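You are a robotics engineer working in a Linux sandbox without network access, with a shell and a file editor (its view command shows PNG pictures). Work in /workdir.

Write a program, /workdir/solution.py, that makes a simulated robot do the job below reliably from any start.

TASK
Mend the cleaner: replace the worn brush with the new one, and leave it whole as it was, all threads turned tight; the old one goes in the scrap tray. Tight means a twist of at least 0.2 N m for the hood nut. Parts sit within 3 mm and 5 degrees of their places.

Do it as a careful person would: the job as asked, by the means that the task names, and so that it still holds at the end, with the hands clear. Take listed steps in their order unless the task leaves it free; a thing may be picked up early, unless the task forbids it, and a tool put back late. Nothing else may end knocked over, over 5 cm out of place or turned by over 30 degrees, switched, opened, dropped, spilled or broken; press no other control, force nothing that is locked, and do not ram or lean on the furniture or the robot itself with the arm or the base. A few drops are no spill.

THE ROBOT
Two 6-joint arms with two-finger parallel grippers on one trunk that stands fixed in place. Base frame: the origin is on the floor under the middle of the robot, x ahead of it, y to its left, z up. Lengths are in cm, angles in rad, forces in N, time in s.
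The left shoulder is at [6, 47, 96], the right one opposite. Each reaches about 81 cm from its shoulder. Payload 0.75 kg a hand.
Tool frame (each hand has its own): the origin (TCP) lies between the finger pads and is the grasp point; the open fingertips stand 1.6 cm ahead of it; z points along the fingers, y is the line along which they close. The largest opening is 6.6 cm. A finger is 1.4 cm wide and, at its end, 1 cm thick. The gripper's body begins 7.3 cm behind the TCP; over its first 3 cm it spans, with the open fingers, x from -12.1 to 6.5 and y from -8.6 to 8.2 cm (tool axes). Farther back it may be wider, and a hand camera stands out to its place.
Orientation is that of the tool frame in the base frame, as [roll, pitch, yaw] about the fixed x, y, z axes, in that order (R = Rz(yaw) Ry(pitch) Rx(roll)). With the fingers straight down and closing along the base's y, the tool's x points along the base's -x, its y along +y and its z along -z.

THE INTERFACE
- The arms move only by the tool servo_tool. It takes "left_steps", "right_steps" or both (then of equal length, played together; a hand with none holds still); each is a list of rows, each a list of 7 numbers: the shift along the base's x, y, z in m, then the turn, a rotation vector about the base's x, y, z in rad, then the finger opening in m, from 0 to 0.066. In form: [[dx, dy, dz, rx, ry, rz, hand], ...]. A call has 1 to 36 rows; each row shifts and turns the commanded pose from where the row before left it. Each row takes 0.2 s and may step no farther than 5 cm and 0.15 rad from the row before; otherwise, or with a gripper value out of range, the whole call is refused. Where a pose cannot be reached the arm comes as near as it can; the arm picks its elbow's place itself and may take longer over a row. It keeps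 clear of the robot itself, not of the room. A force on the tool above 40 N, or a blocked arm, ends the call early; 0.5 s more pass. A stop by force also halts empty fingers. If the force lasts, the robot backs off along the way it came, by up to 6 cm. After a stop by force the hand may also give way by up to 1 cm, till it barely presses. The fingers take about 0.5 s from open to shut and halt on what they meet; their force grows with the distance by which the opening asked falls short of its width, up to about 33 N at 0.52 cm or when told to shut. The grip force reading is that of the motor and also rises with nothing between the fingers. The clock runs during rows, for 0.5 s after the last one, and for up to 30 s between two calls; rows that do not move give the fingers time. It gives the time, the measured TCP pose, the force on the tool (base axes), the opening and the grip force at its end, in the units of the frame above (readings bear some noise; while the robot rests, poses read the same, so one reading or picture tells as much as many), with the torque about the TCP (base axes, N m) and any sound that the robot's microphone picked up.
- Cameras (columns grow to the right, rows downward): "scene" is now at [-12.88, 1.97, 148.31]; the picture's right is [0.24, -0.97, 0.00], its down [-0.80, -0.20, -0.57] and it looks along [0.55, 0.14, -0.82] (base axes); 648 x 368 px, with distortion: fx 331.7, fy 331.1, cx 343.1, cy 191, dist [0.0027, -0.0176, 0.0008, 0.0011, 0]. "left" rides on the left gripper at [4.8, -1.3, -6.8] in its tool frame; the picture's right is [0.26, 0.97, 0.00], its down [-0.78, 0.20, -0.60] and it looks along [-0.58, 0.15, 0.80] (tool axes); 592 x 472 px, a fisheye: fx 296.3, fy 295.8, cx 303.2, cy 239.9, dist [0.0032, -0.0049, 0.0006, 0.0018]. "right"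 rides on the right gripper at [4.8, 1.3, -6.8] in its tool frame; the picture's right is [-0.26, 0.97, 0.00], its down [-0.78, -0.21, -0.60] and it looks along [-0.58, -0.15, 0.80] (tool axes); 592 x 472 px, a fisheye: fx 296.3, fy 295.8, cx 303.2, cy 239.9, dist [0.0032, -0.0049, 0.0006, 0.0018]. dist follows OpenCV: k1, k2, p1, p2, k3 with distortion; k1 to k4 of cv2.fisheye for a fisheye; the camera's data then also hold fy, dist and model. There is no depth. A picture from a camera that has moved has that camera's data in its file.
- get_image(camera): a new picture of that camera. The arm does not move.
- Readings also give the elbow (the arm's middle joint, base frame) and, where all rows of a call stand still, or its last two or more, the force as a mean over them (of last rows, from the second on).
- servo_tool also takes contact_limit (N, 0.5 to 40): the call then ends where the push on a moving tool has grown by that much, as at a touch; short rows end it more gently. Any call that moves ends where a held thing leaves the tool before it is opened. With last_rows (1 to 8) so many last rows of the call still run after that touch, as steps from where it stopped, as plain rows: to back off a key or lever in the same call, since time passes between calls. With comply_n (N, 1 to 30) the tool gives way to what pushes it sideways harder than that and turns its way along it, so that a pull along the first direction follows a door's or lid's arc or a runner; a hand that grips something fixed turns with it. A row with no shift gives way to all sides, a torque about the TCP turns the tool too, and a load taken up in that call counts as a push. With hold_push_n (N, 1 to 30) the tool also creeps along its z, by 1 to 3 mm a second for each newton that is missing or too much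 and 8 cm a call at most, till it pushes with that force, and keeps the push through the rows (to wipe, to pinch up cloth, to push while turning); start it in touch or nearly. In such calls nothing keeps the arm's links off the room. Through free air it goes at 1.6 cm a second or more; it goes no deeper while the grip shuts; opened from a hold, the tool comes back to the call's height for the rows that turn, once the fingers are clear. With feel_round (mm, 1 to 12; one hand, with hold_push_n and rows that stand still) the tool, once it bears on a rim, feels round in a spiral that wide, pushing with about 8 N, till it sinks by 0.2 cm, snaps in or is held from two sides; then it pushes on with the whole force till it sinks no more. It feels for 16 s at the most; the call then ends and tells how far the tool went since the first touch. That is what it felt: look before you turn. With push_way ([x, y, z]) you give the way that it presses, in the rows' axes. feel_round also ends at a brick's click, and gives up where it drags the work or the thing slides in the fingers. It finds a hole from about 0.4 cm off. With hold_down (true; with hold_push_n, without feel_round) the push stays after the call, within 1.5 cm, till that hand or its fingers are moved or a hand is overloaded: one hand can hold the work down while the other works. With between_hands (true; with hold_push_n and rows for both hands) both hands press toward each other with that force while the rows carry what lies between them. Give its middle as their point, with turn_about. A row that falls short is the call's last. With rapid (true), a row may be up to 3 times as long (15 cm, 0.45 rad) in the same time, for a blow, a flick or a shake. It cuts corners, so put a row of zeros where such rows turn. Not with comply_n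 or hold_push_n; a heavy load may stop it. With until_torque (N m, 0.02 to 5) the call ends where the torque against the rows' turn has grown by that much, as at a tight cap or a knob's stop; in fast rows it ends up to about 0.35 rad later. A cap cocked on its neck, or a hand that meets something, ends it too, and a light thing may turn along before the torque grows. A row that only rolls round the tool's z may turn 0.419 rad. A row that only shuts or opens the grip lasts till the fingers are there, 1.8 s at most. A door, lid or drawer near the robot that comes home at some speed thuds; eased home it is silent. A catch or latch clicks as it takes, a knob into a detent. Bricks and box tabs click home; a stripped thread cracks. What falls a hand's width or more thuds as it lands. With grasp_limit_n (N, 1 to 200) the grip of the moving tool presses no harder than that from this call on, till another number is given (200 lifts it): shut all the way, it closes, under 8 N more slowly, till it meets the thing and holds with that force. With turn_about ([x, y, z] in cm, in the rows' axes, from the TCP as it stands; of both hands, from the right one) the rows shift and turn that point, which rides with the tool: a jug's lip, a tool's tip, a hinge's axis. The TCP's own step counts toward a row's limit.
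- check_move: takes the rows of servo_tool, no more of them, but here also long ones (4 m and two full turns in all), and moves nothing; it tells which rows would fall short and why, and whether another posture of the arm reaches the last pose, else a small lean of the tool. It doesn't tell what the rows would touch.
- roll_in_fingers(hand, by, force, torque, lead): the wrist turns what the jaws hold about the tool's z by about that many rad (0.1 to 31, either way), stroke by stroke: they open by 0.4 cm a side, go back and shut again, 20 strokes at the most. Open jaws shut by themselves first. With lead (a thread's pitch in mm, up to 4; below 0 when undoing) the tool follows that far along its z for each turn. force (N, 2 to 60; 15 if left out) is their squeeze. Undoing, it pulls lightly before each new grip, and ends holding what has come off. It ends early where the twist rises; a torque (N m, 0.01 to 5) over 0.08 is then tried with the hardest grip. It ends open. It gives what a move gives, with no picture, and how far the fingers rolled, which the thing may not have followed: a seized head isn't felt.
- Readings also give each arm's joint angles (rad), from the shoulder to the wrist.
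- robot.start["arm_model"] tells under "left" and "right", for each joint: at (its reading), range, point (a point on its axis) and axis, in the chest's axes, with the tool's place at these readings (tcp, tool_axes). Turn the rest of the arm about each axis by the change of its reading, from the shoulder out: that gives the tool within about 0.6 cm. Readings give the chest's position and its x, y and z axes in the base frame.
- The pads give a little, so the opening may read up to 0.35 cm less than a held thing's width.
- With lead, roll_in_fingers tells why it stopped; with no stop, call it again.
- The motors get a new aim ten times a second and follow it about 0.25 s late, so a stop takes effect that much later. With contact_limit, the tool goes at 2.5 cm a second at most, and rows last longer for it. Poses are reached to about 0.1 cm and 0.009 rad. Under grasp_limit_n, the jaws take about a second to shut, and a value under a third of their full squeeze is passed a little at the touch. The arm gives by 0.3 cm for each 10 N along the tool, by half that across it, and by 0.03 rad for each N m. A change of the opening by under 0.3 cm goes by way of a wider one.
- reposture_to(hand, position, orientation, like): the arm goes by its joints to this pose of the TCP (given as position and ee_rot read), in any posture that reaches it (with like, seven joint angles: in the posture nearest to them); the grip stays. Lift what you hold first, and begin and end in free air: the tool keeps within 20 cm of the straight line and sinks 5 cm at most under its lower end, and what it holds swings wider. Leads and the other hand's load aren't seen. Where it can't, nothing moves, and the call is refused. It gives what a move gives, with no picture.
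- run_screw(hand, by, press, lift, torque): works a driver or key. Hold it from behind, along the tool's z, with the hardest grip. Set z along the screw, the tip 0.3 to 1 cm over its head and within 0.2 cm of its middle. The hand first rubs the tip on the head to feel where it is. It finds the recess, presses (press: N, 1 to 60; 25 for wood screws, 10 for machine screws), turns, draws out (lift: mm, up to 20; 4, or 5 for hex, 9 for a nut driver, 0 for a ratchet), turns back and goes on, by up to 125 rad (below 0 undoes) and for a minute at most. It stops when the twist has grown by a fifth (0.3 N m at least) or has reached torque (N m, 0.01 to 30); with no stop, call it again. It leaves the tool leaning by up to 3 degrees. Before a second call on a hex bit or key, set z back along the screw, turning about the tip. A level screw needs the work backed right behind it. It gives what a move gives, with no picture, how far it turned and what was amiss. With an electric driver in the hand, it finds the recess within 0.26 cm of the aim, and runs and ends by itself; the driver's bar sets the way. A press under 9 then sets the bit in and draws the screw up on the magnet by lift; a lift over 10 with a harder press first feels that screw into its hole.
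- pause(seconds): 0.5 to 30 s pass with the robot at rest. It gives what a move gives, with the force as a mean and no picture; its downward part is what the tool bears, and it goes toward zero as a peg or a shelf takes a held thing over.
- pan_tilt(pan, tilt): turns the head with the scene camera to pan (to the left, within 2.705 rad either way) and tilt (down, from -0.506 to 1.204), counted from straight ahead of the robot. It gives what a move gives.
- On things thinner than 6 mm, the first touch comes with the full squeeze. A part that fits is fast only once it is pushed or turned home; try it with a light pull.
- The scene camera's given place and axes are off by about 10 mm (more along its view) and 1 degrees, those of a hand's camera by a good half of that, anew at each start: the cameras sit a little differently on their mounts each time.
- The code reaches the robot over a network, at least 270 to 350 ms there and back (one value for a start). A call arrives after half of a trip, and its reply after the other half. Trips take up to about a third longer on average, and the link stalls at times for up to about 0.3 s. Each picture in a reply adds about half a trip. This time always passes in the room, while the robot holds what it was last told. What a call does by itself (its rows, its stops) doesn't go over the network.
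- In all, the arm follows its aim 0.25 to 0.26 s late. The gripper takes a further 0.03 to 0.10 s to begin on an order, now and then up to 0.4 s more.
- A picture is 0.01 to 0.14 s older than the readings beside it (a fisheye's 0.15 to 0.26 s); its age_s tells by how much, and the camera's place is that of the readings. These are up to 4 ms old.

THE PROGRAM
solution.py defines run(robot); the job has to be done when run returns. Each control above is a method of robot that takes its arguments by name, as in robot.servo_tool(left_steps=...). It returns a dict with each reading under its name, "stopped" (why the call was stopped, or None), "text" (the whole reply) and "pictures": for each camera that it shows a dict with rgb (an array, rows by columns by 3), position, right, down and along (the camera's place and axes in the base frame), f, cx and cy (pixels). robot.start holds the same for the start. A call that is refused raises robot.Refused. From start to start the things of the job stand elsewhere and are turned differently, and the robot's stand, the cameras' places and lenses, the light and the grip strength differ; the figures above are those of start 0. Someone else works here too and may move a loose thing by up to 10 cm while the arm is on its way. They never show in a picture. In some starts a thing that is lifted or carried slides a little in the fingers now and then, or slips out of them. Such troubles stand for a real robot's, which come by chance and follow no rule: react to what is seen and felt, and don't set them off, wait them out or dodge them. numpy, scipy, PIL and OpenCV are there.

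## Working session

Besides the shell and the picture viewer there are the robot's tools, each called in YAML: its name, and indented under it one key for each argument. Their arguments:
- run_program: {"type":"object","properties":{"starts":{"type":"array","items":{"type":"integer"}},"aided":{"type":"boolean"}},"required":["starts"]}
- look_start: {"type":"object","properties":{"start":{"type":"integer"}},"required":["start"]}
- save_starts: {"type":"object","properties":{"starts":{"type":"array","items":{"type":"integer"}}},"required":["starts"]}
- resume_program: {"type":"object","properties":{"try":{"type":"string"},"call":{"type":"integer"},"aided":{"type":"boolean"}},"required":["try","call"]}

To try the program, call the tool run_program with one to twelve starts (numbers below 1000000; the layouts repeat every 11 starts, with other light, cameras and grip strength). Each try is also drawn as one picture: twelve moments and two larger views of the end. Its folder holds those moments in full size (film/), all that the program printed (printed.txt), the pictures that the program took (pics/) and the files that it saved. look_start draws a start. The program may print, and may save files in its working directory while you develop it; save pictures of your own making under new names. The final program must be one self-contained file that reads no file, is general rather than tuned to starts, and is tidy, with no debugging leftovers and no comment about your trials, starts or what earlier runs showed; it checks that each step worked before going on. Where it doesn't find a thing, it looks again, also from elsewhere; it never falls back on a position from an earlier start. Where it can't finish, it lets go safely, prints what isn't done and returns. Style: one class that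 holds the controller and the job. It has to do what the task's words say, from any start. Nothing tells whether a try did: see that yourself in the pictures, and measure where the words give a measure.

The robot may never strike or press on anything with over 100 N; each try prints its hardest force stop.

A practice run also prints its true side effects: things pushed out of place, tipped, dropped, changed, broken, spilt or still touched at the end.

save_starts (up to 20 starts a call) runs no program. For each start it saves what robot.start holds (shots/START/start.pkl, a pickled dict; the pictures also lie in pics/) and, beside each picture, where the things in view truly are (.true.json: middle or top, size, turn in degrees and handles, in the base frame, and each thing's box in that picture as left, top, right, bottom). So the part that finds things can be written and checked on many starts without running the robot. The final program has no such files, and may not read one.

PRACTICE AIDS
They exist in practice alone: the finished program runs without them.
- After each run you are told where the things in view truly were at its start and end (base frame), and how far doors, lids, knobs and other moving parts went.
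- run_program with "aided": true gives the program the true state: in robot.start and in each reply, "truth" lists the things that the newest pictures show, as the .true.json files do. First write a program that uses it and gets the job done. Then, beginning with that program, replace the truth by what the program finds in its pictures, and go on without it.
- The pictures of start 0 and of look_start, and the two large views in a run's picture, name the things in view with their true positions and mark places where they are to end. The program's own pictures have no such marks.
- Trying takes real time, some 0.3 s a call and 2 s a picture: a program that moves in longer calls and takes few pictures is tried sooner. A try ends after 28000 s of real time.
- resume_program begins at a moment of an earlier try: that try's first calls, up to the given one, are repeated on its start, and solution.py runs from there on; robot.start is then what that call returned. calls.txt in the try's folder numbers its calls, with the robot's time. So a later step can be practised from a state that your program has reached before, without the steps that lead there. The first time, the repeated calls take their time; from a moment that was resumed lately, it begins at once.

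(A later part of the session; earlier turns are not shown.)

```bash
cd /workdir; sed -n 1,520p dev/mender.py
```

```text
"""Mends a tip cleaner: takes it apart, swaps the worn brush for the new one and puts it together again."""
from itertools import product
from types import SimpleNamespace

import cv2
import numpy as np
from numpy.linalg import inv, norm
from scipy.linalg import block_diag, eigh
from scipy.ndimage import gaussian_filter1d
from scipy.spatial import ConvexHull
from scipy.spatial.transform import Rotation

UP = np.array([0.0, 0.0, 1.0])


def frame(origin=(0, 0, 0), turn=(0, 0, 0)):
    """A 4 x 4 pose from an origin and a rotation vector."""
    pose = np.eye(4)
    pose[:3, :3] = cv2.Rodrigues(np.array(turn, float))[0]
    pose[:3, 3] = origin
    return pose


def upright(x=0.0, y=0.0, z=0.0, yaw=0.0):
    return frame((x, y, z), (0, 0, yaw))


def yaw_of(pose):
    return np.arctan2(pose[1, 0], pose[0, 0])


def from_axes(axes, origin):
    return frame(origin, Rotation.from_matrix(np.transpose(axes)).as_rotvec())


def apply(pose, points):
    return np.asarray(points) @ pose[:3, :3].T + pose[:3, 3]


def moved(pose, twist):
    """The pose shifted by twist[:3] and turned about its own origin by twist[3:]."""
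    result = frame(turn=twist[3:]) @ pose
    result[:3, 3] = pose[:3, 3] + twist[:3]
    return result


def between(start, end):
    """The twist that moves one pose to another."""
    turn = Rotation.from_matrix(end[:3, :3] @ start[:3, :3].T).as_rotvec()
    return np.r_[end[:3, 3] - start[:3, 3], turn]


def unit(vectors):
    return vectors / (norm(vectors, axis=-1, keepdims=True) + 1e-12)


def project(picture, points):
    """Pixels of points given in the camera's axes."""
    x, y, z = np.moveaxis(points, -1, 0)
    k = picture["dist"]
    radius = np.hypot(x, y) + 1e-9
    if picture["model"] == "fisheye":
        angle = np.arctan2(radius, z)
        scale = angle * np.polyval([k[3], k[2], k[1], k[0], 1], angle ** 2) / radius
    else:
        z = np.maximum(z, 0.5 * radius)
        scale = np.polyval([k[4], k[1], k[0], 1], (radius / z) ** 2) / z
    return np.stack([x * scale * picture["f"] + picture["cx"], y * scale * picture["fy"] + picture["cy"]], -1)


def sample(image, pixels, outside=0.0):
    pixels = np.asarray(pixels, np.float32)
    return cv2.remap(image, pixels[..., 0], pixels[..., 1], cv2.INTER_LINEAR, borderValue=outside)


def in_picture(picture, pixels, margin=6):
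    size = np.array(picture["rgb"].shape[1::-1])
    inside = np.all((pixels > margin) & (pixels < size - margin), -1)
    if picture["model"] == "fisheye":
        inside &= norm(pixels - size / 2, axis=-1) < 0.515 * size[0]
    return inside


def solid(corners, edges=np.zeros((0, 13)), side=None):
    """A convex piece: its corners, faces, edge samples and, if round, its side (radius, bottom, top, x).

    An edge sample is a point, its tangent, the normals of the two faces that meet there and a fillet radius.
    """
    corners = np.array(corners, float)
    faces = np.unique(ConvexHull(corners).equations.round(6), axis=0)
    return {"corners": corners, "faces": faces, "edges": edges, "side": side}


def rim(radius, z, x, facing, count):
    angles = np.arange(count) * 2 * np.pi / count
    out = np.c_[np.cos(angles), np.sin(angles), np.zeros(count)]
    return np.c_[out * radius + [x, 0, z], np.cross(UP, out), np.tile(facing * UP, (count, 1)), out, np.zeros(count)]


def bores(holes, z):
    rims = [rim(radius, z, x, 1, 12) for x, radius in holes]
    for edges in rims:
        edges[:, 9:12] = UP
    return rims


def drum(radius, bottom, top, x=0.0, bore=None):
    count = 28 if radius > 1 else 12
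    rims = [rim(radius, top, x, 1, count), rim(radius, bottom, x, -1, count)]
    edges = np.vstack(rims + bores([(x, bore)] if bore else [], top))
    return solid(np.vstack(rims)[:, :3], edges, (radius, bottom, top, x))


def block(length, width, bottom, top, fillet=0.0, holes=()):
    half = np.array([length, width, top - bottom]) / 2
    middle = UP * (top + bottom) / 2
    edges = bores(holes, top)
    for along, (first, second) in enumerate([(1, 2), (2, 0), (0, 1)]):
        count = max(2, int(round(half[along])) * 4)
        tangent = np.eye(3)[along]
        steps = np.linspace(-1, 1, count)[:, None] * tangent * (half[along] - fillet - 0.25)
        for a in (-np.eye(3)[first], np.eye(3)[first]):
            for b in (-np.eye(3)[second], np.eye(3)[second]):
                points = middle + (a + b) * (half - fillet) + steps
                edges.append(np.c_[points, np.tile([*tangent, *a, *b, fillet], (count, 1))])
    signs = np.array([[a, b, c] for a in (-1, 1) for b in (-1, 1) for c in (-1, 1)])
    return solid(middle + signs * half, np.vstack(edges))


def outline(piece, eye):
    """A piece's edges as seen from eye: points, tangents, outward directions, and which are seen, which bound it."""
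    edges = piece["edges"]
    points, tangents, first, second, fillet = edges[:, :3], edges[:, 3:6], edges[:, 6:9], edges[:, 9:12], edges[:, 12:]
    rays = unit(eye - points)
    facing = np.c_[np.sum(first * rays, 1), np.sum(second * rays, 1)]
    outward = unit(np.cross(tangents, rays))
    outward *= np.where(np.sum(outward * (first + second), 1) < 0, -1, 1)[:, None]
    bounding = (facing.max(1) > 0.03) & (facing.min(1) < 0.03)
    seen = bounding | ((facing.min(1) > 0.03) & (fillet[:, 0] == 0))
    points = points + fillet * outward
    if piece["side"]:
        radius, bottom, top, x = piece["side"]
        distance = np.hypot(eye[0] - x, eye[1])
        heights = np.linspace(bottom, top, 4 + 2 * int(top - bottom))[1:-1]
        angles = np.arctan2(eye[1], eye[0] - x) + np.repeat([-1, 1], len(heights)) * np.arccos(min(1, radius / distance))
        out = np.c_[np.cos(angles), np.sin(angles), 0 * angles]
        clear = np.full(len(out), distance > 1.5 * radius + 1)
        points = np.vstack([points, out * radius + [x, 0, 0] + np.tile(heights, 2)[:, None] * UP])
        tangents, outward = np.vstack([tangents, 0 * out + UP]), np.vstack([outward, out])
        seen, bounding = np.r_[seen, clear], np.r_[bounding, clear]
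    return points, tangents, outward, seen, bounding


def screened(piece, eye, points, margin):
    """Which points the piece, grown by margin, hides from eye."""
    faces = piece["faces"]
    start = faces[:, :3] @ eye + faces[:, 3] - margin
    slope = (points - eye) @ faces[:, :3].T
    crossing = -start / np.where(slope == 0, 1e-12, slope)
    enter = np.where(slope < 0, crossing, -np.inf).max(-1)
    leave = np.where(slope >= 0, crossing, np.inf).min(-1)
    return (enter < leave) & (enter < 1) & (leave > 0)


def match_edges(picture, points, tangents, outward, reach, dark_inside=False):
    """Looks across each edge (camera axes) for a step in colour: its offset in pixels, its weight, pixels per cm."""
    pixels = project(picture, points)
    along = unit(project(picture, points + 0.01 * tangents) - pixels)
    across = along[:, ::-1] * [-1, 1]
    scale = np.sum((project(picture, points + 0.01 * outward) - pixels) * across, 1) / 0.01
    across *= np.sign(scale)[:, None]
    offsets = np.arange(-reach - 2, reach + 2.1, 0.5)
    line = pixels[:, None] + offsets[:, None] * across[:, None]
    profile = sum(sample(picture["tone"], line + shift * along[:, None]) for shift in (-1, 0, 1)) / 3
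    slope = 2 * gaussian_filter1d(profile, 1.2, axis=1, order=1)[:, 3:-3]
    strength = np.maximum(slope.sum(2), 0) / 3 ** 0.5 if dark_inside else norm(slope, axis=2)
    before, here, after, offsets = strength[:, :-2], strength[:, 1:-1], strength[:, 2:], offsets[4:-4]
    peaks = (here > before) & (here >= after) & (here > 0.012)
    best = np.arange(len(points)), np.argmax(peaks * np.sqrt(here) * np.exp(-1.4 * (offsets / reach) ** 2), 1)
    before, here, after = before[best], here[best], after[best]
    offset = offsets[best[1]] + 0.25 * (before - after) / np.minimum(before - 2 * here + after, -1e-9)
    return np.where(peaks[best], offset, 0), peaks[best] * np.minimum(here / 0.06, 1), np.abs(scale)


def gap_between(first, second):
    """A lower bound of the distance between two pieces in the same axes."""
    return max((b["corners"] @ a["faces"][:, :3].T + a["faces"][:, 3]).min(0).max()
               for a, b in ((first, second), (second, first)))


def placed(piece, pose):
    normals = piece["faces"][:, :3] @ pose[:3, :3].T
    return {"corners": apply(pose, piece["corners"]),
            "faces": np.c_[normals, piece["faces"][:, 3] - normals @ pose[:3, 3]]}


def corners_of(thing):
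    return np.vstack([piece["corners"] for piece in thing.pieces])


def cuboid(xs, ys, zs):
    return solid(list(product(xs, ys, zs)))


def grid(centre, reach, step):
    """Points round a centre, out to reach (x, y, z)."""
    axes = [np.arange(-round(r / step), round(r / step) + 1) * step for r in reach]
    return np.stack(np.meshgrid(*axes), -1).reshape(-1, 3) + centre


def spread(*deviations):
    return np.diag(np.square(deviations))


# The cleaner's axes: origin on the bench under its middle, x along it, y towards the arm, z up. Lengths in cm.
STUD_X, STUD_TOP, SPINDLE_X, SPINDLE_TOP, CLEANER_TOP = 5.6, 12.0, 1.725, 9.9, 12.6
PITCH, THREAD = 0.1, 0.65
PULL, SEATED_TORQUE, TIGHT_TORQUE = 4.5, 0.14, 0.35

# seat: height of the underside when fitted; entry: that height when the holes meet their pins;
# width: across the grip; tips: height of the fingertips over the underside in the grip.
PARTS = {
    "base": dict(colour="grey", seat=0.0, pieces=[
        block(16.0, 8.4, -0.5, 4.3, fillet=0.55), cuboid((-10.3, 10.3), (-1.4, 1.4), (0, 0.4))] + [
        piece for side in (-1, 1) for piece in (
            drum(0.59, 4.3, 9.3, side * STUD_X), drum(0.25, 9.3, 11.95, side * STUD_X),
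            drum(0.57, 4.3, 4.4, side * SPINDLE_X), drum(0.29, 4.4, 9.78, side * SPINDLE_X))]),
    "tray": dict(colour="gold", seat=0.0, round=False, pieces=[block(9.0, 9.0, 0, 2.5, fillet=0.3)]),
    "brush": dict(colour="gold", seat=4.4, entry=SPINDLE_TOP, width=1.5, tips=3.45, round=True,
                  pieces=[drum(1.5, 0, 2.97), drum(0.75, 2.97, 4.6, bore=0.4)]),
    "worn brush": dict(colour="grey", seat=4.4, entry=SPINDLE_TOP, width=1.5, tips=3.45, round=True,
                       pieces=[drum(1.355, 0, 2.97), drum(0.75, 2.97, 4.6, bore=0.4)]),
    "bridge": dict(colour="grey", seat=9.3, entry=STUD_TOP, width=2.4, tips=0.15, round=False, pieces=[
        block(13.2, 2.42, 0, 0.8, holes=[(x, 0.35) for x in (-STUD_X, -SPINDLE_X, SPINDLE_X, STUD_X)] + [(0, 0.56)])]),
    "hood": dict(colour="grey", seat=4.3, entry=STUD_TOP - 5.8, width=5.2, tips=4.0, round=False, pieces=[
        block(14.6, 5.2, 0, 6.1, holes=[(-STUD_X, 0.35), (STUD_X, 0.35), (0, 0.7)])]),
    "guard": dict(colour="red", seat=10.4, entry=STUD_TOP, width=3.2, tips=0.15, round=False, pieces=[
        block(13.4, 3.2, 0, 0.8, holes=[(-STUD_X, 0.34), (STUD_X, 0.34), (0, 0.5)])]),
    "nut": dict(colour="grey", seat=11.2, entry=STUD_TOP, width=2.5, tips=0.5, round=True,
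                pieces=[drum(1.26, 0.4, 1.4, bore=0.36), drum(0.65, 0, 0.4)]),
}

# The hand, in tool axes. A finger's y counts outward from its own face.
FINGERTIP = 1.6
HAND = [cuboid((-2.9, 2.9), (-8.6, 8.6), (-10.8, -7.3)), cuboid((2.9, 6.6), (-2.6, 0), (-10.2, -6.6)),
        cuboid((-12.1, -2.9), (-2.5, 2.5), (-15, -10)), cuboid((-3.8, 3.8), (-3.8, 3.8), (-23, -10.8))]
FINGER_BULK = [[(x, y, 1.0) for x in (-0.8, 1.0) for y in (0, 1)]
               + [(x, y, z) for x in (-3.1, 3.1) for y in (0.5, 3) for z in (-5, -7.3)]]
FINGER_SHADE = [[(x, y, 1.62) for x in (-0.09, 0.91) for y in (0, 0.2)]
                + [(x, y, -4.6) for x in (-2.35, 2.25) for y in (0.6, 3)],
                [(x, y, z) for y in (0.6, 2.8) for x, z in (
                    (1.5, -2.6), (2.2, -3.0), (2.65, -3.8), (2.75, -7.5), (-2.3, -7.5), (-2.3, -4.6))]]
# A finger's outline in the hand's camera: from, to, outward, samples.
FINGER_EDGES = [((0.71, -0.007, 1.6), (0.11, -0.007, 1.6), (0, -1, 0), 8),
                ((-0.16, 0.016, 1.37), (-1.705, 0.458, -3.01), (-1, -1, 0), 30),
                ((0.946, 0.304, 1.355), (1.447, 1.358, -1.03), (0, 1, 1), 20)]

# The arm: its six joints among the seven readings; how far each sags, trails its command and gives for 1 N cm (rad).
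JOINTS = [0, 1, 3, 4, 5, 6]
SAG = np.array([0.0, 21.0, 6.0, 0.0, 0.0, 0.0]) * 1e-3
FRICTION = np.array([2.7, 13.0, 4.4, 3.8, 4.5, 2.4]) * 1e-3
GIVE = np.array([10.0, 7.0, 5.5, 55.0, 18.0, 100.0]) * 1e-5
WRIST_TO_TCP, WRIST_REACH = 19.97, 59.0
OPEN, ROLL_SPAN = 6.6, 2.5
STANDBY = {"left": (30, 45, 112), "right": (25, -25, 108)}
TRIES, STROKES = 5, 16
TIP_ERROR = 0.6
FAIR_MATCH, GOOD_MATCH, SURE_MATCH = 0.45, 0.65, 0.75
DOWN = frame(turn=(0, np.pi, 0))
ASIDE = upright(20, 9, 22) @ DOWN

# How far a thing may be from where it is thought to be, by where it is: shifts (cm) and turns (rad).
PLAY = {"fixed": spread(*[0.002] * 3, *[1e-4] * 3), "cleaner": spread(0.06, 0.06, 0.04, 0.002, 0.002, 0.008),
        "bench": spread(1.0, 1.0, 0.1, 0.005, 0.005, 0.2), "hand": spread(0.4, 0.05, 0.4, 0.015, 0.03, 0.02)}
BENCH = grid((0, 0, 0), (32, 24, 0), 1.0)
# Places from which to look over the bench: x, y and the wrist's roll.
LOOKOUTS = [(4, 2, 1.0), (-12, 8, 1.0), (18, 8, 1.0), (0, 6, -0.8), (0, 0, 2.4), (-14, 0, 2.4), (14, 2, 2.4), (-4, 2, -2.2)]


class Mender:
    """Changes the cleaner's worn brush with the left arm, guided by the hand's camera."""

    def __init__(self, robot):
        self.robot = robot
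        self.reading = robot.start
        model = robot.start["arm_model"]["left"]
        chest = np.array(robot.start["chest position"])
        self.zero = np.array(model["at"])[JOINTS]
        self.limits = np.array(model["range"])[JOINTS]
        self.pivots = np.array(model["point"])[JOINTS] + chest
        self.axes = unit(np.array(model["axis"])[JOINTS])
        self.tool = from_axes(model["tool_axes"], model["tcp"] + chest)
        self.mount = inv(self.tool) @ self.given_pose(robot.start["pictures"]["left"])
        self.opening = OPEN
        self.command, self.aim = self.joints, self.forward(self.joints)[0]
        self.drive = np.array([np.zeros(6), SAG, FRICTION])
        self.drive_doubt = spread(*[0.1] * 3, *[0.004] * 3, *(0.002 + 0.2 * SAG), *(0.3 * FRICTION))
        self.offsets, self.stand, self.flange = np.zeros(6), np.eye(4), np.eye(4)
        self.doubt = spread(0.01, *[0.03] * 4, 0.02, 1.5, 1.5, 1.5, 0.04, *[0.04] * 3, *[0.004] * 3)
        self.last_seen_from = self.joints
        self.head = np.eye(4)
        self.things, self.held = [], None
        self.free = np.zeros(len(BENCH), bool)
        self.base = self.add("base", "fixed")
        self.hood, self.guard, self.bridge = (self.add(kind, "cleaner") for kind in ("hood", "guard", "bridge"))
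        self.nuts = [self.add("nut", "cleaner", x) for x in (-STUD_X, STUD_X)]
        self.brushes = [self.add("brush", "cleaner", x) for x in (-SPINDLE_X, SPINDLE_X)]
        self.new_brush, self.tray = self.add("brush", None), self.add("tray", None)

    def add(self, kind, place, x=0.0):
        thing = SimpleNamespace(kind=kind, place=place, spread=PLAY.get(place), parking=None, **PARTS[kind])
        thing.pose = thing.prior = thing.home = upright(x, 0, thing.seat)
        self.things.append(thing)
        return thing

    def note(self, thing, place, pose):
        """Notes where a thing is. The pose of one in the hand is in tool axes."""
        thing.place, thing.pose, thing.prior, thing.spread = place, pose, pose, PLAY.get(place)
        if place == "hand" or thing is self.held:
            self.held = thing if place == "hand" else None

    # ---- Kinematics

    @property
    def joints(self):
        return np.array(self.reading["left_joint angles"])[JOINTS]

    @property
    def hand(self):
        return self.kinematics(self.joints)[0]

    def forward(self, joints):
        """The tool's pose in the base frame as the motors have it, with each joint's axis and pivot."""
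        chain, axes, pivots = np.eye(4), [], []
        for axis, pivot, angle in zip(self.axes, self.pivots, joints - self.zero):
            axes.append(chain[:3, :3] @ axis)
            pivots.append(apply(chain, pivot))
            link = frame(turn=axis * angle)
            link[:3, 3] = pivot - link[:3, :3] @ pivot
            chain = chain @ link
        return chain @ self.tool, np.array(axes), np.array(pivots)

    def kinematics(self, joints, point=(0, 0, 0)):
        """The tool's true pose in the cleaner's axes, and the Jacobian of a point on it."""
        pose, axes, pivots = self.forward(joints + self.offsets)
        pose = self.stand @ pose @ self.flange
        axes = axes @ self.stand[:3, :3].T
        return pose, np.c_[np.cross(axes, apply(pose, point) - apply(self.stand, pivots)), axes].T

    def solve(self, goal, joints):
        """Joint angles for a pose, or None where the arm can't take it."""
        for _ in range(40):
            pose, jacobian = self.kinematics(joints)
            error = between(pose, goal)
            if norm(error) < 1e-4:
                return joints if np.all(np.abs(joints - self.limits.mean(1)) < np.ptp(self.limits, 1) / 2 - 0.05) else None
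            step = np.linalg.solve(jacobian, error)
            joints = joints + step / max(1, np.abs(step[:5]).max() / 0.2)
            joints[2] = max(joints[2], 0.1)
            joints[5] = (joints[5] + np.pi) % (2 * np.pi) - np.pi
        return None

    def within_reach(self, pose):
        """The pose, leaned towards the shoulder as far as the reach needs, about the grip or the held part's holes."""
        pivot = np.array([0, 0, FINGERTIP - 0.4])
        if self.held:
            pivot = apply(self.held.pose, UP * (STUD_TOP - self.held.entry if self.held.kind == "hood" else 0))
        centre = apply(pose, pivot)
        for _ in range(60):
            arm = apply(pose, -WRIST_TO_TCP * UP) - apply(self.stand, self.pivots[1])
            excess = norm(arm) - WRIST_REACH
            if excess < 0.005:
                break
            turn = unit(np.cross(pose[:3, 2], arm)) * min(excess / 25, 0.1)
            pose = frame(centre, turn) @ frame(-centre) @ pose
        return pose

    # ---- Motion

    def loads(self, joints):
        """The share of its full sag that each joint shows: the shoulder's grows as the arm stretches."""
        return np.array([1, norm((self.forward(joints)[2][4] - self.pivots[1])[:2]) / WRIST_REACH, 1, 1, 1, 1])

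    def aim_for(self, joints):
        """The pose to command so that the arm, but for friction, rests at these joint angles."""
        drift, sag, _ = self.drive
        return moved(self.forward(joints - sag * self.loads(joints))[0], -drift)

    def send(self, commands, **options):
        """Plays joint commands, one a row. Tells whether they ran to the end."""
        for first in range(0, len(commands), 36):
            rows = []
            for self.command in commands[first:first + 36]:
                aim = self.aim_for(self.command)
                step, self.aim = between(self.aim, aim), aim
                rows.append([*(step[:3] / 100).tolist(), *step[3:].tolist(), self.opening / 100])
            self.reading = self.robot.servo_tool(left_steps=rows, **options)
            if self.reading["stopped"]:
                self.command, self.aim = self.joints, self.aim_for(self.joints)
                self.drive_doubt[:6, :6] += spread(0.2, 0.2, 0.6, 0.015, 0.015, 0.01)
                return False
        return True

    def follow(self, path, free=True):
        """Leads each joint along a path by as much as its friction holds it back, then lets it rest there."""
        path = np.array([self.joints, *path])
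        steps = np.diff(path, axis=0)
        ways = np.sign(steps) * (np.abs(steps).sum(0) > 0.25 * FRICTION)
        led = list(path[1:] + ways * self.drive[2])
        finished = self.send([path[0] + ways[0] * self.drive[2], *led, led[-1], led[-1], path[-1]])
        if self.held and not self.is_holding():
            raise RuntimeError(f"the {self.held.kind} left the fingers")
        if not finished:
            raise RuntimeError(self.reading["stopped"])
        if free:
            self.learn_drive(path[-1], ways[-1], np.abs(path[-1] - path[0]))

    def learn_drive(self, goal, ways, travel):
        """Corrects the estimates of drift, sag and friction by where a move in free air ended (a Kalman filter)."""
        pose, axes, pivots = self.forward(goal)
        jacobian = np.c_[np.cross(axes, pose[:3, 3] - pivots), axes].T
        effects = np.c_[np.eye(6), jacobian * self.loads(goal), -jacobian * ways]
        self.drive_doubt += spread(*[0.015 + 0.1 * travel[:3].max()] * 3, *[0.0004] * 3, *(0.003 * travel[:5]), 0, *(0.01 * FRICTION))
        noise = spread(*[0.045] * 3, *[0.002] * 3) + jacobian @ spread(*(0.4 * FRICTION)) @ jacobian.T
        gain = self.drive_doubt @ effects.T @ inv(effects @ self.drive_doubt @ effects.T + noise)
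        self.drive += (gain @ between(pose, self.forward(self.joints)[0])).reshape(3, 6)
        self.drive[2] = np.clip(self.drive[2], 0.5 * FRICTION, 1.6 * FRICTION)
        self.drive_doubt -= gain @ effects @ self.drive_doubt

    def joints_for(self, pose, seed=None):
        joints = self.solve(self.within_reach(pose), self.joints if seed is None else seed)
        if joints is None:
            raise RuntimeError("a pose is out of the arm's reach")
        return joints

    @staticmethod
    def eased(rows):
        """Shares of a way, one a row, that start and end gently and step by 1 / rows at most."""
        count = int(np.ceil(rows)) + 2
        speeds = np.minimum(np.minimum(np.arange(1, count + 1), np.arange(count, 0, -1)), 3)
        return np.cumsum(speeds) / speeds.sum()

    def glide(self, goal, pace=1.5, free=True):
        """Moves along a straight line, by pace cm a row at most."""
        start = self.hand
        twist = between(start, goal)
        path = [self.joints]
        for share in self.eased(max(norm(twist[:3]) / pace, norm(twist[3:]) / 0.08)):
            path.append(self.joints_for(moved(start, twist * share), path[-1]))
        self.follow(path[1:], free)

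    def settle(self, goal, aside=0.12, height=0.12):
        """Glides to a pose until the hand is within the given errors (cm) of it."""
        for attempt in range(9):
            error = between(self.hand, self.within_reach(goal))
            slack = 1 + max(0, attempt - 3) / 5
            if norm(error[:2]) < aside * slack and abs(error[2]) < height * slack and norm(error[3:]) < 0.02 * slack:
                return
            self.glide(goal)
        raise RuntimeError("the hand didn't get to its place")

    def swing(self, goal):
        """Moves to a pose by the joints, which keeps the wrist's roll within its range."""
        start, end, path = self.joints, self.joints_for(goal), []
        if abs(end[5] - start[5]) > 1:
            path = [np.r_[start[:5], start[5] + (end[5] - start[5]) * share] for share in self.eased(abs(end[5] - start[5]) / 0.4)]
            start = path[-1]
        change = np.abs(end - start)
        rows = max(norm(goal[:3, 3] - self.hand[:3, 3]) / 3, norm(change[[0, 3, 5]], 1) / 0.12, change.max() / 0.1)
        self.follow(path + [start + (end - start) * share for share in self.eased(rows)])

    def at_safe_height(self, pose):
        """The pose, raised until the fingers and what they hold pass over the cleaner."""
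        lowest = apply(pose, FINGERTIP * UP)[2]
        if self.held:
            lowest = min(lowest, apply(pose @ self.held.pose, corners_of(self.held))[:, 2].min())
        return frame(UP * max(0, CLEANER_TOP + 2 - lowest)) @ pose

    def rise(self):
        raised = self.at_safe_height(self.hand)
        if raised[2, 3] > self.hand[2, 3] + 0.5:
            self.glide(raised, free=False)

    def travel(self, goal):
        """Goes up, across and down to a pose."""
        self.rise()
        raised = self.at_safe_height(goal)
        self.swing(raised)
        if raised[2, 3] > goal[2, 3]:
            self.glide(goal, pace=2.5)

    def set_fingers(self, opening):
        self.opening = min(opening, OPEN)
        self.reading = self.robot.servo_tool(left_steps=[[0.0] * 6 + [self.opening / 100]])

    def is_holding(self, thing=None):
        return self.opening == 0 and -0.5 < self.reading["left_finger_gap"] - (thing or self.held).width < 0.35

    def roll(self, angle, step=0.4, **options):
        """Rolls the wrist to an angle. Tells whether it got there."""
        start = self.command
        rows = int(np.ceil(abs(angle - start[5]) / step))
        return self.send([np.r_[start[:5], roll] for roll in np.linspace(start[5], angle, rows + 1)], **options)

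    def stand_by(self, side):
        """Takes an arm out of the way, fingers down. This also makes its commanded pose known."""
        self.reading = self.robot.reposture_to(hand=side, position=list(STANDBY[side]), orientation=[np.pi, 0.0, np.pi],
                                               like=self.reading[f"{side}_joint angles"])
        if side == "left":
            self.command, self.aim = self.joints, frame(STANDBY[side]) @ DOWN

    # ---- Seeing

    @staticmethod
    def given_pose(picture):
        return from_axes([picture["right"], picture["down"], picture["along"]], picture["position"])

    def take_picture(self, camera="left"):
        picture = dict(self.robot.get_image(camera=camera)["pictures"][camera])
        picture["tone"] = np.sqrt(picture["rgb"].astype(np.float32) / 255 + 0.01)
```

```bash
cd /workdir; sed -n 520,860p dev/mender.py
```

```text
        picture["tone"] = np.sqrt(picture["rgb"].astype(np.float32) / 255 + 0.01)
        picture["pose"] = self.hand @ self.mount if camera == "left" else self.head @ self.given_pose(picture)
        return picture

    @staticmethod
    def fingers(shapes, opening):
        return [solid((np.array(shape) + [0, opening / 2, 0]) * [1, side, 1]) for shape in shapes for side in (-1, 1)]

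    def hand_in(self, picture):
        return picture["pose"] @ inv(self.mount) if picture and picture["model"] == "fisheye" else self.hand

    def world_pose(self, thing, picture=None):
        return self.hand_in(picture) @ thing.pose if thing is self.held else thing.pose

    def screens(self, picture):
        """Every piece that may hide another in a picture: its owner, the piece, its pose and a margin."""
        found = [(thing, piece, self.world_pose(thing, picture), -0.03)
                 for thing in self.things if thing.place for piece in thing.pieces]
        if picture["model"] == "fisheye":
            fingers = self.fingers(FINGER_SHADE, self.reading["left_finger_gap"])
            return found + [(None, piece, self.hand_in(picture), 0.1) for piece in fingers]
        return found + [(None, piece, self.hand, 0.5) for piece in HAND + self.fingers(FINGER_BULK, self.opening)]

    def colours(self, picture, *ignore):
        """How red, gold, grey or like the bench each pixel is; NaN where something known is in front."""
        logs = np.log(cv2.GaussianBlur(picture["rgb"].astype(np.float32), (0, 0), 0.7) + 8)
        hidden = ~in_picture(picture, np.moveaxis(np.indices(logs.shape[:2])[::-1], 0, -1), margin=2)
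        known = np.zeros(hidden.shape, np.uint8)
        for owner, piece, pose, _ in self.screens(picture):
            corners = apply(inv(picture["pose"]) @ pose, piece["corners"])
            if owner is None or (not any(owner is thing for thing in ignore) and corners[:, 2].min() > 0):
                pixels = project(picture, np.linspace(corners[:, None], corners, 5).reshape(-1, 3))
                cv2.fillConvexPoly(known, cv2.convexHull(pixels.round().astype(np.int32)), 1)
        logs[hidden | (known > 0)] = np.nan
        red = np.clip((logs[..., 0] - logs[..., 1] - 0.45) / 0.2, 0, 1)
        gold = np.clip((logs[..., 1] - logs[..., 2] - 0.35) / 0.2, 0, 1) * (1 - red)
        around = self.seen_at(picture, logs, BENCH[np.all(np.abs(BENCH) < (24, 16, 1), 1)])
        around = np.vstack([around[np.isfinite(around[:, 0])], np.log([100, 130, 150])])
        warmth = around[:, 0] - around[:, 2]
        bench = np.median(around[warmth <= np.quantile(warmth, 0.2) + 0.1], 0).astype(np.float32)
        warmer, greener, darker = np.moveaxis((logs - bench) @ np.float32([[1, -0.5, 0], [0, 1, -1], [-1, -0.5, 0]]), -1, 0)
        other = np.clip(np.max([(warmer - 0.08) / 0.14, (greener - 0.12) / 0.1, (darker - 0.7) / 0.3], 0), 0, 1)
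        return {"red": red, "gold": gold, "grey": other * (1 - red) * (1 - gold), "bench": 1 - other}

    @staticmethod
    def seen_at(picture, image, points):
        pixels = project(picture, apply(inv(picture["pose"]), points))
        return sample(image, pixels.reshape(len(points), -1, 2), (np.nan,) * 3).reshape(pixels.shape[:-1] + image.shape[2:])

    def search(self, picture, image, piece, centres, attitudes):
        """The pose at which a piece's outline best parts its colour in image from the rest, with its score."""
        best, depth = (0.0, None), 0.35 if picture["model"] == "fisheye" else 0.55
        nearby = cv2.dilate(np.nan_to_num(image), np.ones((15, 15)))
        probes = grid(piece["corners"].mean(0), (1, 1, 0), 1) * [*[np.ptp(piece["corners"], 0)[:2].min() / 3] * 2, 1]
        centres = centres[np.any(self.seen_at(picture, nearby, centres[:, None] + probes) > 0.5, 1)]
        cells = np.unique(np.round(centres / 6), axis=0, return_inverse=True)[1].ravel()
        for cell, attitude in product(np.unique(cells), attitudes):
            spots = centres[cells == cell]
            points, _, outward, _, bounding = outline(piece, apply(inv(frame(spots.mean(0)) @ attitude), picture["pose"][:3, 3]))
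            points, outward = points[bounding], outward[bounding]
            inner, outer = (self.seen_at(picture, image, spots[:, None] + apply(attitude, points + side * depth * outward))
                            for side in (-1, 1))
            contrast = inner - outer
            weights = outward[:, :2] ** 2 / np.sum(outward[:, :2] ** 2, 0)
            scores = np.mean(np.nan_to_num(contrast) @ weights / np.maximum(np.isfinite(contrast) @ weights, 0.6), 1)
            if scores.max() > best[0]:
                best = scores.max(), frame(spots[scores >= scores.max() - 0.01].mean(0)) @ attitude
        return best

    def fit(self, picture, camera_spread, things, first_reach, prior=None):
        """Fits the camera's pose and those of the things to their edges, sought within first_reach pixels.

        Returns the camera's spread and the match: the share of the edges found, for the direction in which it is least.
        """
        priors = [picture["pose"] if prior is None else prior] + [thing.prior for thing in things]
        firmness = block_diag(*map(inv, [camera_spread] + [thing.spread for thing in things]))
        for reach in [*np.geomspace(first_reach, 2, 3 + int(first_reach / 3)).round(), 2]:
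            poses = [picture["pose"]] + [thing.pose for thing in things]
            normal, pull = firmness.copy(), firmness @ np.concatenate([*map(between, poses, priors)])
            screens, eye = self.screens(picture), picture["pose"][:3, 3]
            shown, found = 2.0 * np.eye(2), np.eye(2)
            for index, thing in enumerate(things, 1):
                pose = self.world_pose(thing, picture)
                points, tangents, outward = self.visible_edges(picture, thing, pose, screens)
                if not len(points):
                    continue
                view = inv(picture["pose"]) @ pose
                offset, weight, scale = match_edges(
                    picture, apply(view, points), tangents @ view[:3, :3].T, outward @ view[:3, :3].T, reach)
                hits = outward[(weight > 0.25) & (np.abs(offset) < 1.3), :2]
                shown, found = shown + outward[:, :2].T @ outward[:, :2], found + hits.T @ hits
                rows = np.zeros((len(points), len(pull)))
                push = outward @ thing.pose[:3, :3].T
                rows[:, 6 * index:6 * index + 6] = np.c_[push, np.cross(points @ thing.pose[:3, :3].T, push)]
                if thing is not self.held:
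                    rows[:, :6] = -np.c_[push, np.cross(apply(pose, points) - eye, push)]
                rows *= scale[:, None]
                weight = weight / (1 + (offset / max(0.6, reach / 3)) ** 2) / max(1.0, reach / 3) ** 2
                normal += rows.T @ (rows * weight[:, None])
                pull += rows.T @ (weight * offset)
            covariance = inv(normal)
            twists = (covariance @ pull).reshape(-1, 6)
            picture["pose"] = moved(picture["pose"], twists[0])
            for thing, twist in zip(things, twists[1:]):
                thing.pose = moved(thing.pose, twist)
        return covariance[:6, :6], eigh(found, shown)[0][0]

    def fit_cleaner(self, picture, camera_spread, first_reach, prior=None, shifts=(0,)):
        """Fits the camera to the cleaner and the parts on it, from the best of some shifts along it."""
        marks = [thing for thing in self.things if thing.place in ("fixed", "cleaner")]
        start, fits = picture["pose"], []
        for shift in shifts:
            picture["pose"] = upright(shift) @ start
            for thing in marks:
                thing.pose = thing.prior
            after, match = self.fit(picture, camera_spread, marks, first_reach, prior)
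            fits.append((match, after, picture["pose"], [thing.pose for thing in marks]))
            if match > GOOD_MATCH:
                break
        picture["match"], after, picture["pose"], poses = max(fits, key=lambda fit: fit[0])
        for thing, pose in zip(marks, poses):
            thing.pose = pose
        return after

    @staticmethod
    def visible_edges(picture, thing, pose, screens):
        """Points, tangents and outward directions, in the thing's axes, of those of its edges that the picture shows."""
        eye = picture["pose"][:3, 3]
        parts = [outline(piece, apply(inv(pose), eye)) for piece in thing.pieces]
        points, tangents, outward, seen, _ = map(np.concatenate, zip(*parts))
        owners = np.repeat([id(piece) for piece in thing.pieces], [len(part[0]) for part in parts])
        world = apply(pose, points)
        seen &= in_picture(picture, project(picture, apply(inv(picture["pose"]), world)))
        if thing.kind in ("base", "hood"):
            seen &= points[:, 2] > 0.6
        for owner, piece, place, margin in screens:
            check = seen & ((owner is not thing) | (owners != id(piece)))
            seen[check] = ~screened(piece, apply(inv(place), eye), apply(inv(place), world[check]), margin)
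        return points[seen], tangents[seen], outward[seen]

    def calibrate_camera(self):
        """Finds how the camera sits on the hand from the outlines of the fingers at several openings."""
        views = []
        for opening in (5.0, 3.5, 2.0, OPEN):
            self.set_fingers(opening)
            edges = []
            for side, (index, (start, end, outward, count)) in product((-1, 1), enumerate(FINGER_EDGES)):
                if side > 0 or index == 2 or opening > (6.0, 3.4)[index]:
                    points = np.linspace(start, end, count) + [0, opening / 2, 0]
                    edges.append(np.c_[points, np.tile([*unit(points[1] - points[0]), *outward], (count, 1))]
                                 * np.tile([1, side, 1], 3))
            views.append((self.take_picture(), np.split(np.vstack(edges), 3, axis=1)))
        given, prior = self.mount, inv(spread(0.8, 0.8, 0.8, 0.02, 0.02, 0.02))
        for reach in (45, 35, 25, 15, 8, 5, 3, 2, 2):
            normal, pull, found = prior.copy(), prior @ between(self.mount, given), []
            for picture, (points, tangents, outward) in views:
                rays, turn = points - self.mount[:3, 3], self.mount[:3, :3]
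                across = unit(np.cross(tangents, rays))
                across *= np.sign(np.sum(across * outward, 1))[:, None]
                offset, weight, scale = match_edges(picture, rays @ turn, tangents @ turn, across @ turn, reach, True)
                found.append((weight > 0.25) & (np.abs(offset) < 1))
                rows = -np.c_[across, np.cross(rays, across)] * scale[:, None]
                weight = weight / (1 + (offset / max(0.5, reach / 3)) ** 2) / max(0.7, reach / 3) ** 2
                normal += rows.T @ (rows * weight[:, None])
                pull += rows.T @ (weight * offset)
            self.mount = moved(self.mount, np.linalg.solve(normal, pull))
        if np.concatenate(found).mean() < 0.6:
            self.mount = given
            raise RuntimeError("the fingers weren't made out in the hand's camera")

    def look(self, reach=7, picture=None):
        """Measures the cleaner and the held part in a new picture, and corrects the arm's model by it.

        The model is a Kalman filter over the joints' offsets, the robot's stand and the hand's seat on the wrist.
        """
        picture = picture or self.take_picture()
        self.doubt[:6, :6] += spread(*(0.0005 + 0.004 * np.abs(self.joints - self.last_seen_from)))
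        self.last_seen_from = self.joints
        hand, jacobian = self.kinematics(self.joints, self.mount[:3, 3])
        expected, axes = hand @ self.mount, hand[:3, :3].T
        effects = np.c_[jacobian, np.eye(6)[:, :3], np.r_[np.cross(UP, expected[:3, 3]), UP],
                        np.c_[axes, 0 * axes].T, np.c_[np.cross(axes, expected[:3, 3] - hand[:3, 3]), axes].T]
        before = effects @ self.doubt @ effects.T + spread(*[0.03] * 3, *[0.0012] * 3)
        after = self.fit_cleaner(picture, before, reach, expected)
        if picture["match"] < FAIR_MATCH:
            picture["pose"] = expected
            after = self.fit_cleaner(picture, before, 2 * reach)
        if picture["match"] < FAIR_MATCH:
            picture["pose"] = expected
        else:
            gain = self.doubt @ effects.T @ inv(before)
            change = gain @ between(expected, picture["pose"])
            self.doubt -= gain @ (before - after) @ gain.T
            self.offsets += change[:6]
            self.stand = upright(*change[6:10]) @ self.stand
            self.flange = self.flange @ frame(change[10:13], change[13:])
        if self.held:
            self.measure_held(picture)
        return picture

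    def measure_held(self, picture):
        """Fits the held part's pose in the fingers, also where it has slid."""
        thing, start, fits = self.held, self.held.pose, []
        for along, deeper in product((0, -0.5, 0.5), (0, 0.4, 0.8)):
            thing.pose = frame((along, 0, deeper)) @ start
            fits.append((self.fit(picture, PLAY["fixed"], [thing], 10)[1], thing.pose))
            if fits[-1][0] > GOOD_MATCH:
                break
        thing.match, pose = max(fits, key=lambda fit: fit[0])
        thing.pose = pose if thing.match > FAIR_MATCH else start

    # ---- Finding

    def find_cleaner(self):
        """Finds the cleaner from the head, turning it if need be, then closely from the hand."""
        pan, tilt = self.robot.start["head pan, tilt"]
        for turn in (0.0, 0.4, -0.4, 0.8, -0.8):
            if turn:
                self.robot.pan_tilt(pan=pan + turn, tilt=tilt)
            if self.sight_cleaner_from_head() and self.sight_cleaner_from_hand():
                return
        raise RuntimeError("the cleaner wasn't found")

    def sight_cleaner_from_head(self):
        """Tries the largest red patches for the guard, and sets the cleaner's axes by the one whose edges fit."""
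        picture = self.take_picture("scene")
        given = picture["pose"] = self.given_pose(picture)
        red = self.colours(picture, *self.things)["red"]
        _, _, stats, middles = cv2.connectedComponentsWithStats((red > 0.5).astype(np.uint8))
        for u, v in middles[1:][np.argsort(-stats[1:, cv2.CC_STAT_AREA])[:4]]:
            picture["pose"] = given
            ray = np.array([(u - picture["cx"]) / picture["f"], (v - picture["cy"]) / picture["fy"], 1])
            centres = apply(given, np.arange(60, 130, 3)[:, None] * ray)[:, None] + grid(-0.4 * UP, (0.8, 0.8, 0), 0.4)
            score, pose = self.search(picture, red, self.guard.pieces[0], centres.reshape(-1, 3),
                                      [upright(yaw=yaw) for yaw in np.arange(0, np.pi, 0.1)])
            if score < 0.4:
                continue
            if apply(inv(pose), self.pivots[1])[1] < 0:
                pose = pose @ upright(yaw=np.pi)
            picture["pose"] = self.guard.home @ inv(pose) @ given
            self.fit_cleaner(picture, spread(20, 20, 20, 1e-4, 1e-4, 0.2), 6, shifts=(0, -1.5, 1.5))
            if picture["match"] > FAIR_MATCH:
                self.stand = self.head = picture["pose"] @ inv(given)
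                return True
        return False

    def sight_cleaner_from_hand(self):
        """Corrects the cleaner's axes by the guard, then calibrates the arm's model on several views of the cleaner."""
        self.swing(upright(-5, 3, CLEANER_TOP + 10) @ DOWN)
        picture = self.take_picture()
        centres = grid(self.guard.home[:3, 3], (7, 7, 0), 0.5)[:, None] + grid(0, (0, 0, 6), 1)
        score, pose = self.search(picture, self.colours(picture, *self.things)["red"], self.guard.pieces[0],
                                  centres.reshape(-1, 3), [upright(yaw=yaw) for yaw in np.linspace(-0.24, 0.24, 9)])
        if score < 0.3:
            return False
        picture["pose"] = self.guard.home @ inv(pose) @ picture["pose"]
        self.fit_cleaner(picture, spread(3, 3, 3, 0.06, 0.06, 0.06), 14, shifts=(0, -1, 1, -2, 2, -3, 3))
        if picture["match"] < FAIR_MATCH:
            return False
        seen = picture["pose"] @ inv(self.mount)
        self.stand = frame(seen[:3, 3] - self.hand[:3, 3]) @ self.stand
        shifts = self.kinematics(self.joints)[1][:3]
        self.doubt[:6, :6] = inv(inv(self.doubt[:6, :6]) + shifts.T @ shifts / TIP_ERROR ** 2)
        self.look(picture=picture)
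        for x, y, z, yaw in ((-3, -1, 6, 1.2), (3, -1, 5, 2.2), (-3, 4, 4, -0.8)):
            self.swing(upright(x, y, CLEANER_TOP + z, yaw) @ DOWN)
            picture = self.look(reach=10)
        return picture["match"] > FAIR_MATCH

    def scene_view(self):
        """A picture from the head with the arm out of the way. The head's pose is fitted to the cleaner anew."""
        self.travel(ASIDE)
        picture = self.take_picture("scene")
        self.fit_cleaner(picture, spread(1.2, 1.2, 1.2, 0.015, 0.015, 0.015), 3, self.stand @ self.given_pose(picture))
        if picture["match"] > FAIR_MATCH:
            self.head = picture["pose"] @ inv(self.given_pose(picture))
        picture["pose"] = self.head @ self.given_pose(picture)
        return picture

    def map_bench(self, picture):
        """Notes where a picture from the head shows the bench bare, and where not."""
        bare = self.seen_at(picture, self.colours(picture)["bench"], BENCH)
        self.free = np.where(np.isnan(bare), self.free, bare > 0.5)

    def try_at(self, thing, place, pose, picture):
        """Supposes a thing at a pose, fits it to a picture from there and tells the match."""
        self.note(thing, place, pose)
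        thing.match = self.fit(picture, PLAY["fixed"], [thing], 7 if picture["model"] == "fisheye" else 3)[1]
        return thing.match

    def spot(self, thing, picture):
        """Seeks a loose thing in a picture: where it is thought to be, else all over the bench."""
        place, known = thing.place, thing.pose
        if place == "bench" and self.try_at(thing, place, known, picture) > SURE_MATCH:
            return True
        image = self.colours(picture, thing)[thing.colour]
        areas = [(grid(known[:3, 3] * [1, 1, 0], (1.5, 1.5, 0), 0.25), 0.2)] if place == "bench" else []
        for centres, turn in areas + [(grid((0, 0, 0), (32, 24, 0), 0.4), np.pi / 2)]:
            yaws = [0.0] if thing.round else yaw_of(known) + np.linspace(-turn, turn, 1 + int(turn * 20))
            score, pose = self.search(picture, image, thing.pieces[0], centres, [upright(yaw=yaw) for yaw in yaws])
            if score > 0.45 and self.try_at(thing, "bench", pose, picture) > FAIR_MATCH:
                return True
        self.note(thing, place, known)
        return False

    def find(self, thing, viewpoint):
        """Makes sure of a loose thing's place from viewpoint(thing). Where it isn't there, looks from elsewhere."""
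        for lookout in [None, "head", *LOOKOUTS]:
            if lookout == "head":
                seen = self.spot(thing, self.scene_view())
            elif lookout:
                self.travel(self.rolled(self.at_safe_height(upright(*lookout[:2], CLEANER_TOP + 6) @ DOWN), lookout[2]))
                seen = self.spot(thing, self.look())
            else:
                seen = thing.place == "bench"
            for _ in range(3 * seen):
                before = thing.pose
                self.travel(viewpoint(thing))
                if not self.spot(thing, self.look()):
                    break
                if norm(between(before, thing.pose)[:3]) < 2:
                    return
        raise RuntimeError(f"the {thing.kind} wasn't found")

    # ---- Planning

    def room(self, hand, opening, ignore):
        """The least distance from the hand to the things but one; 0 where it would touch the bench."""
        own = [placed(piece, hand) for piece in HAND + self.fingers(FINGER_BULK, opening)]
        others = [placed(piece, thing.pose) for thing in self.things for piece in thing.pieces
                  if thing.place not in (None, "hand") and thing is not ignore]
        if min(piece["corners"][:, 2].min() for piece in own) < 0.3:
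            return 0.0
        return min(gap_between(piece, other) for piece, other in product(own, others))

    def plainest(self, poses, thing):
        """Of some poses of the hand for a thing, the plainest that the arm reaches and that keeps clear of all else."""
        def awkwardness(pose):
            return (5 * norm(between(pose, self.within_reach(pose))[3:]) + np.arccos(np.clip(-pose[2, 2], -1, 1))
                    + 0.05 * norm(between(DOWN, pose)[3:]))
```

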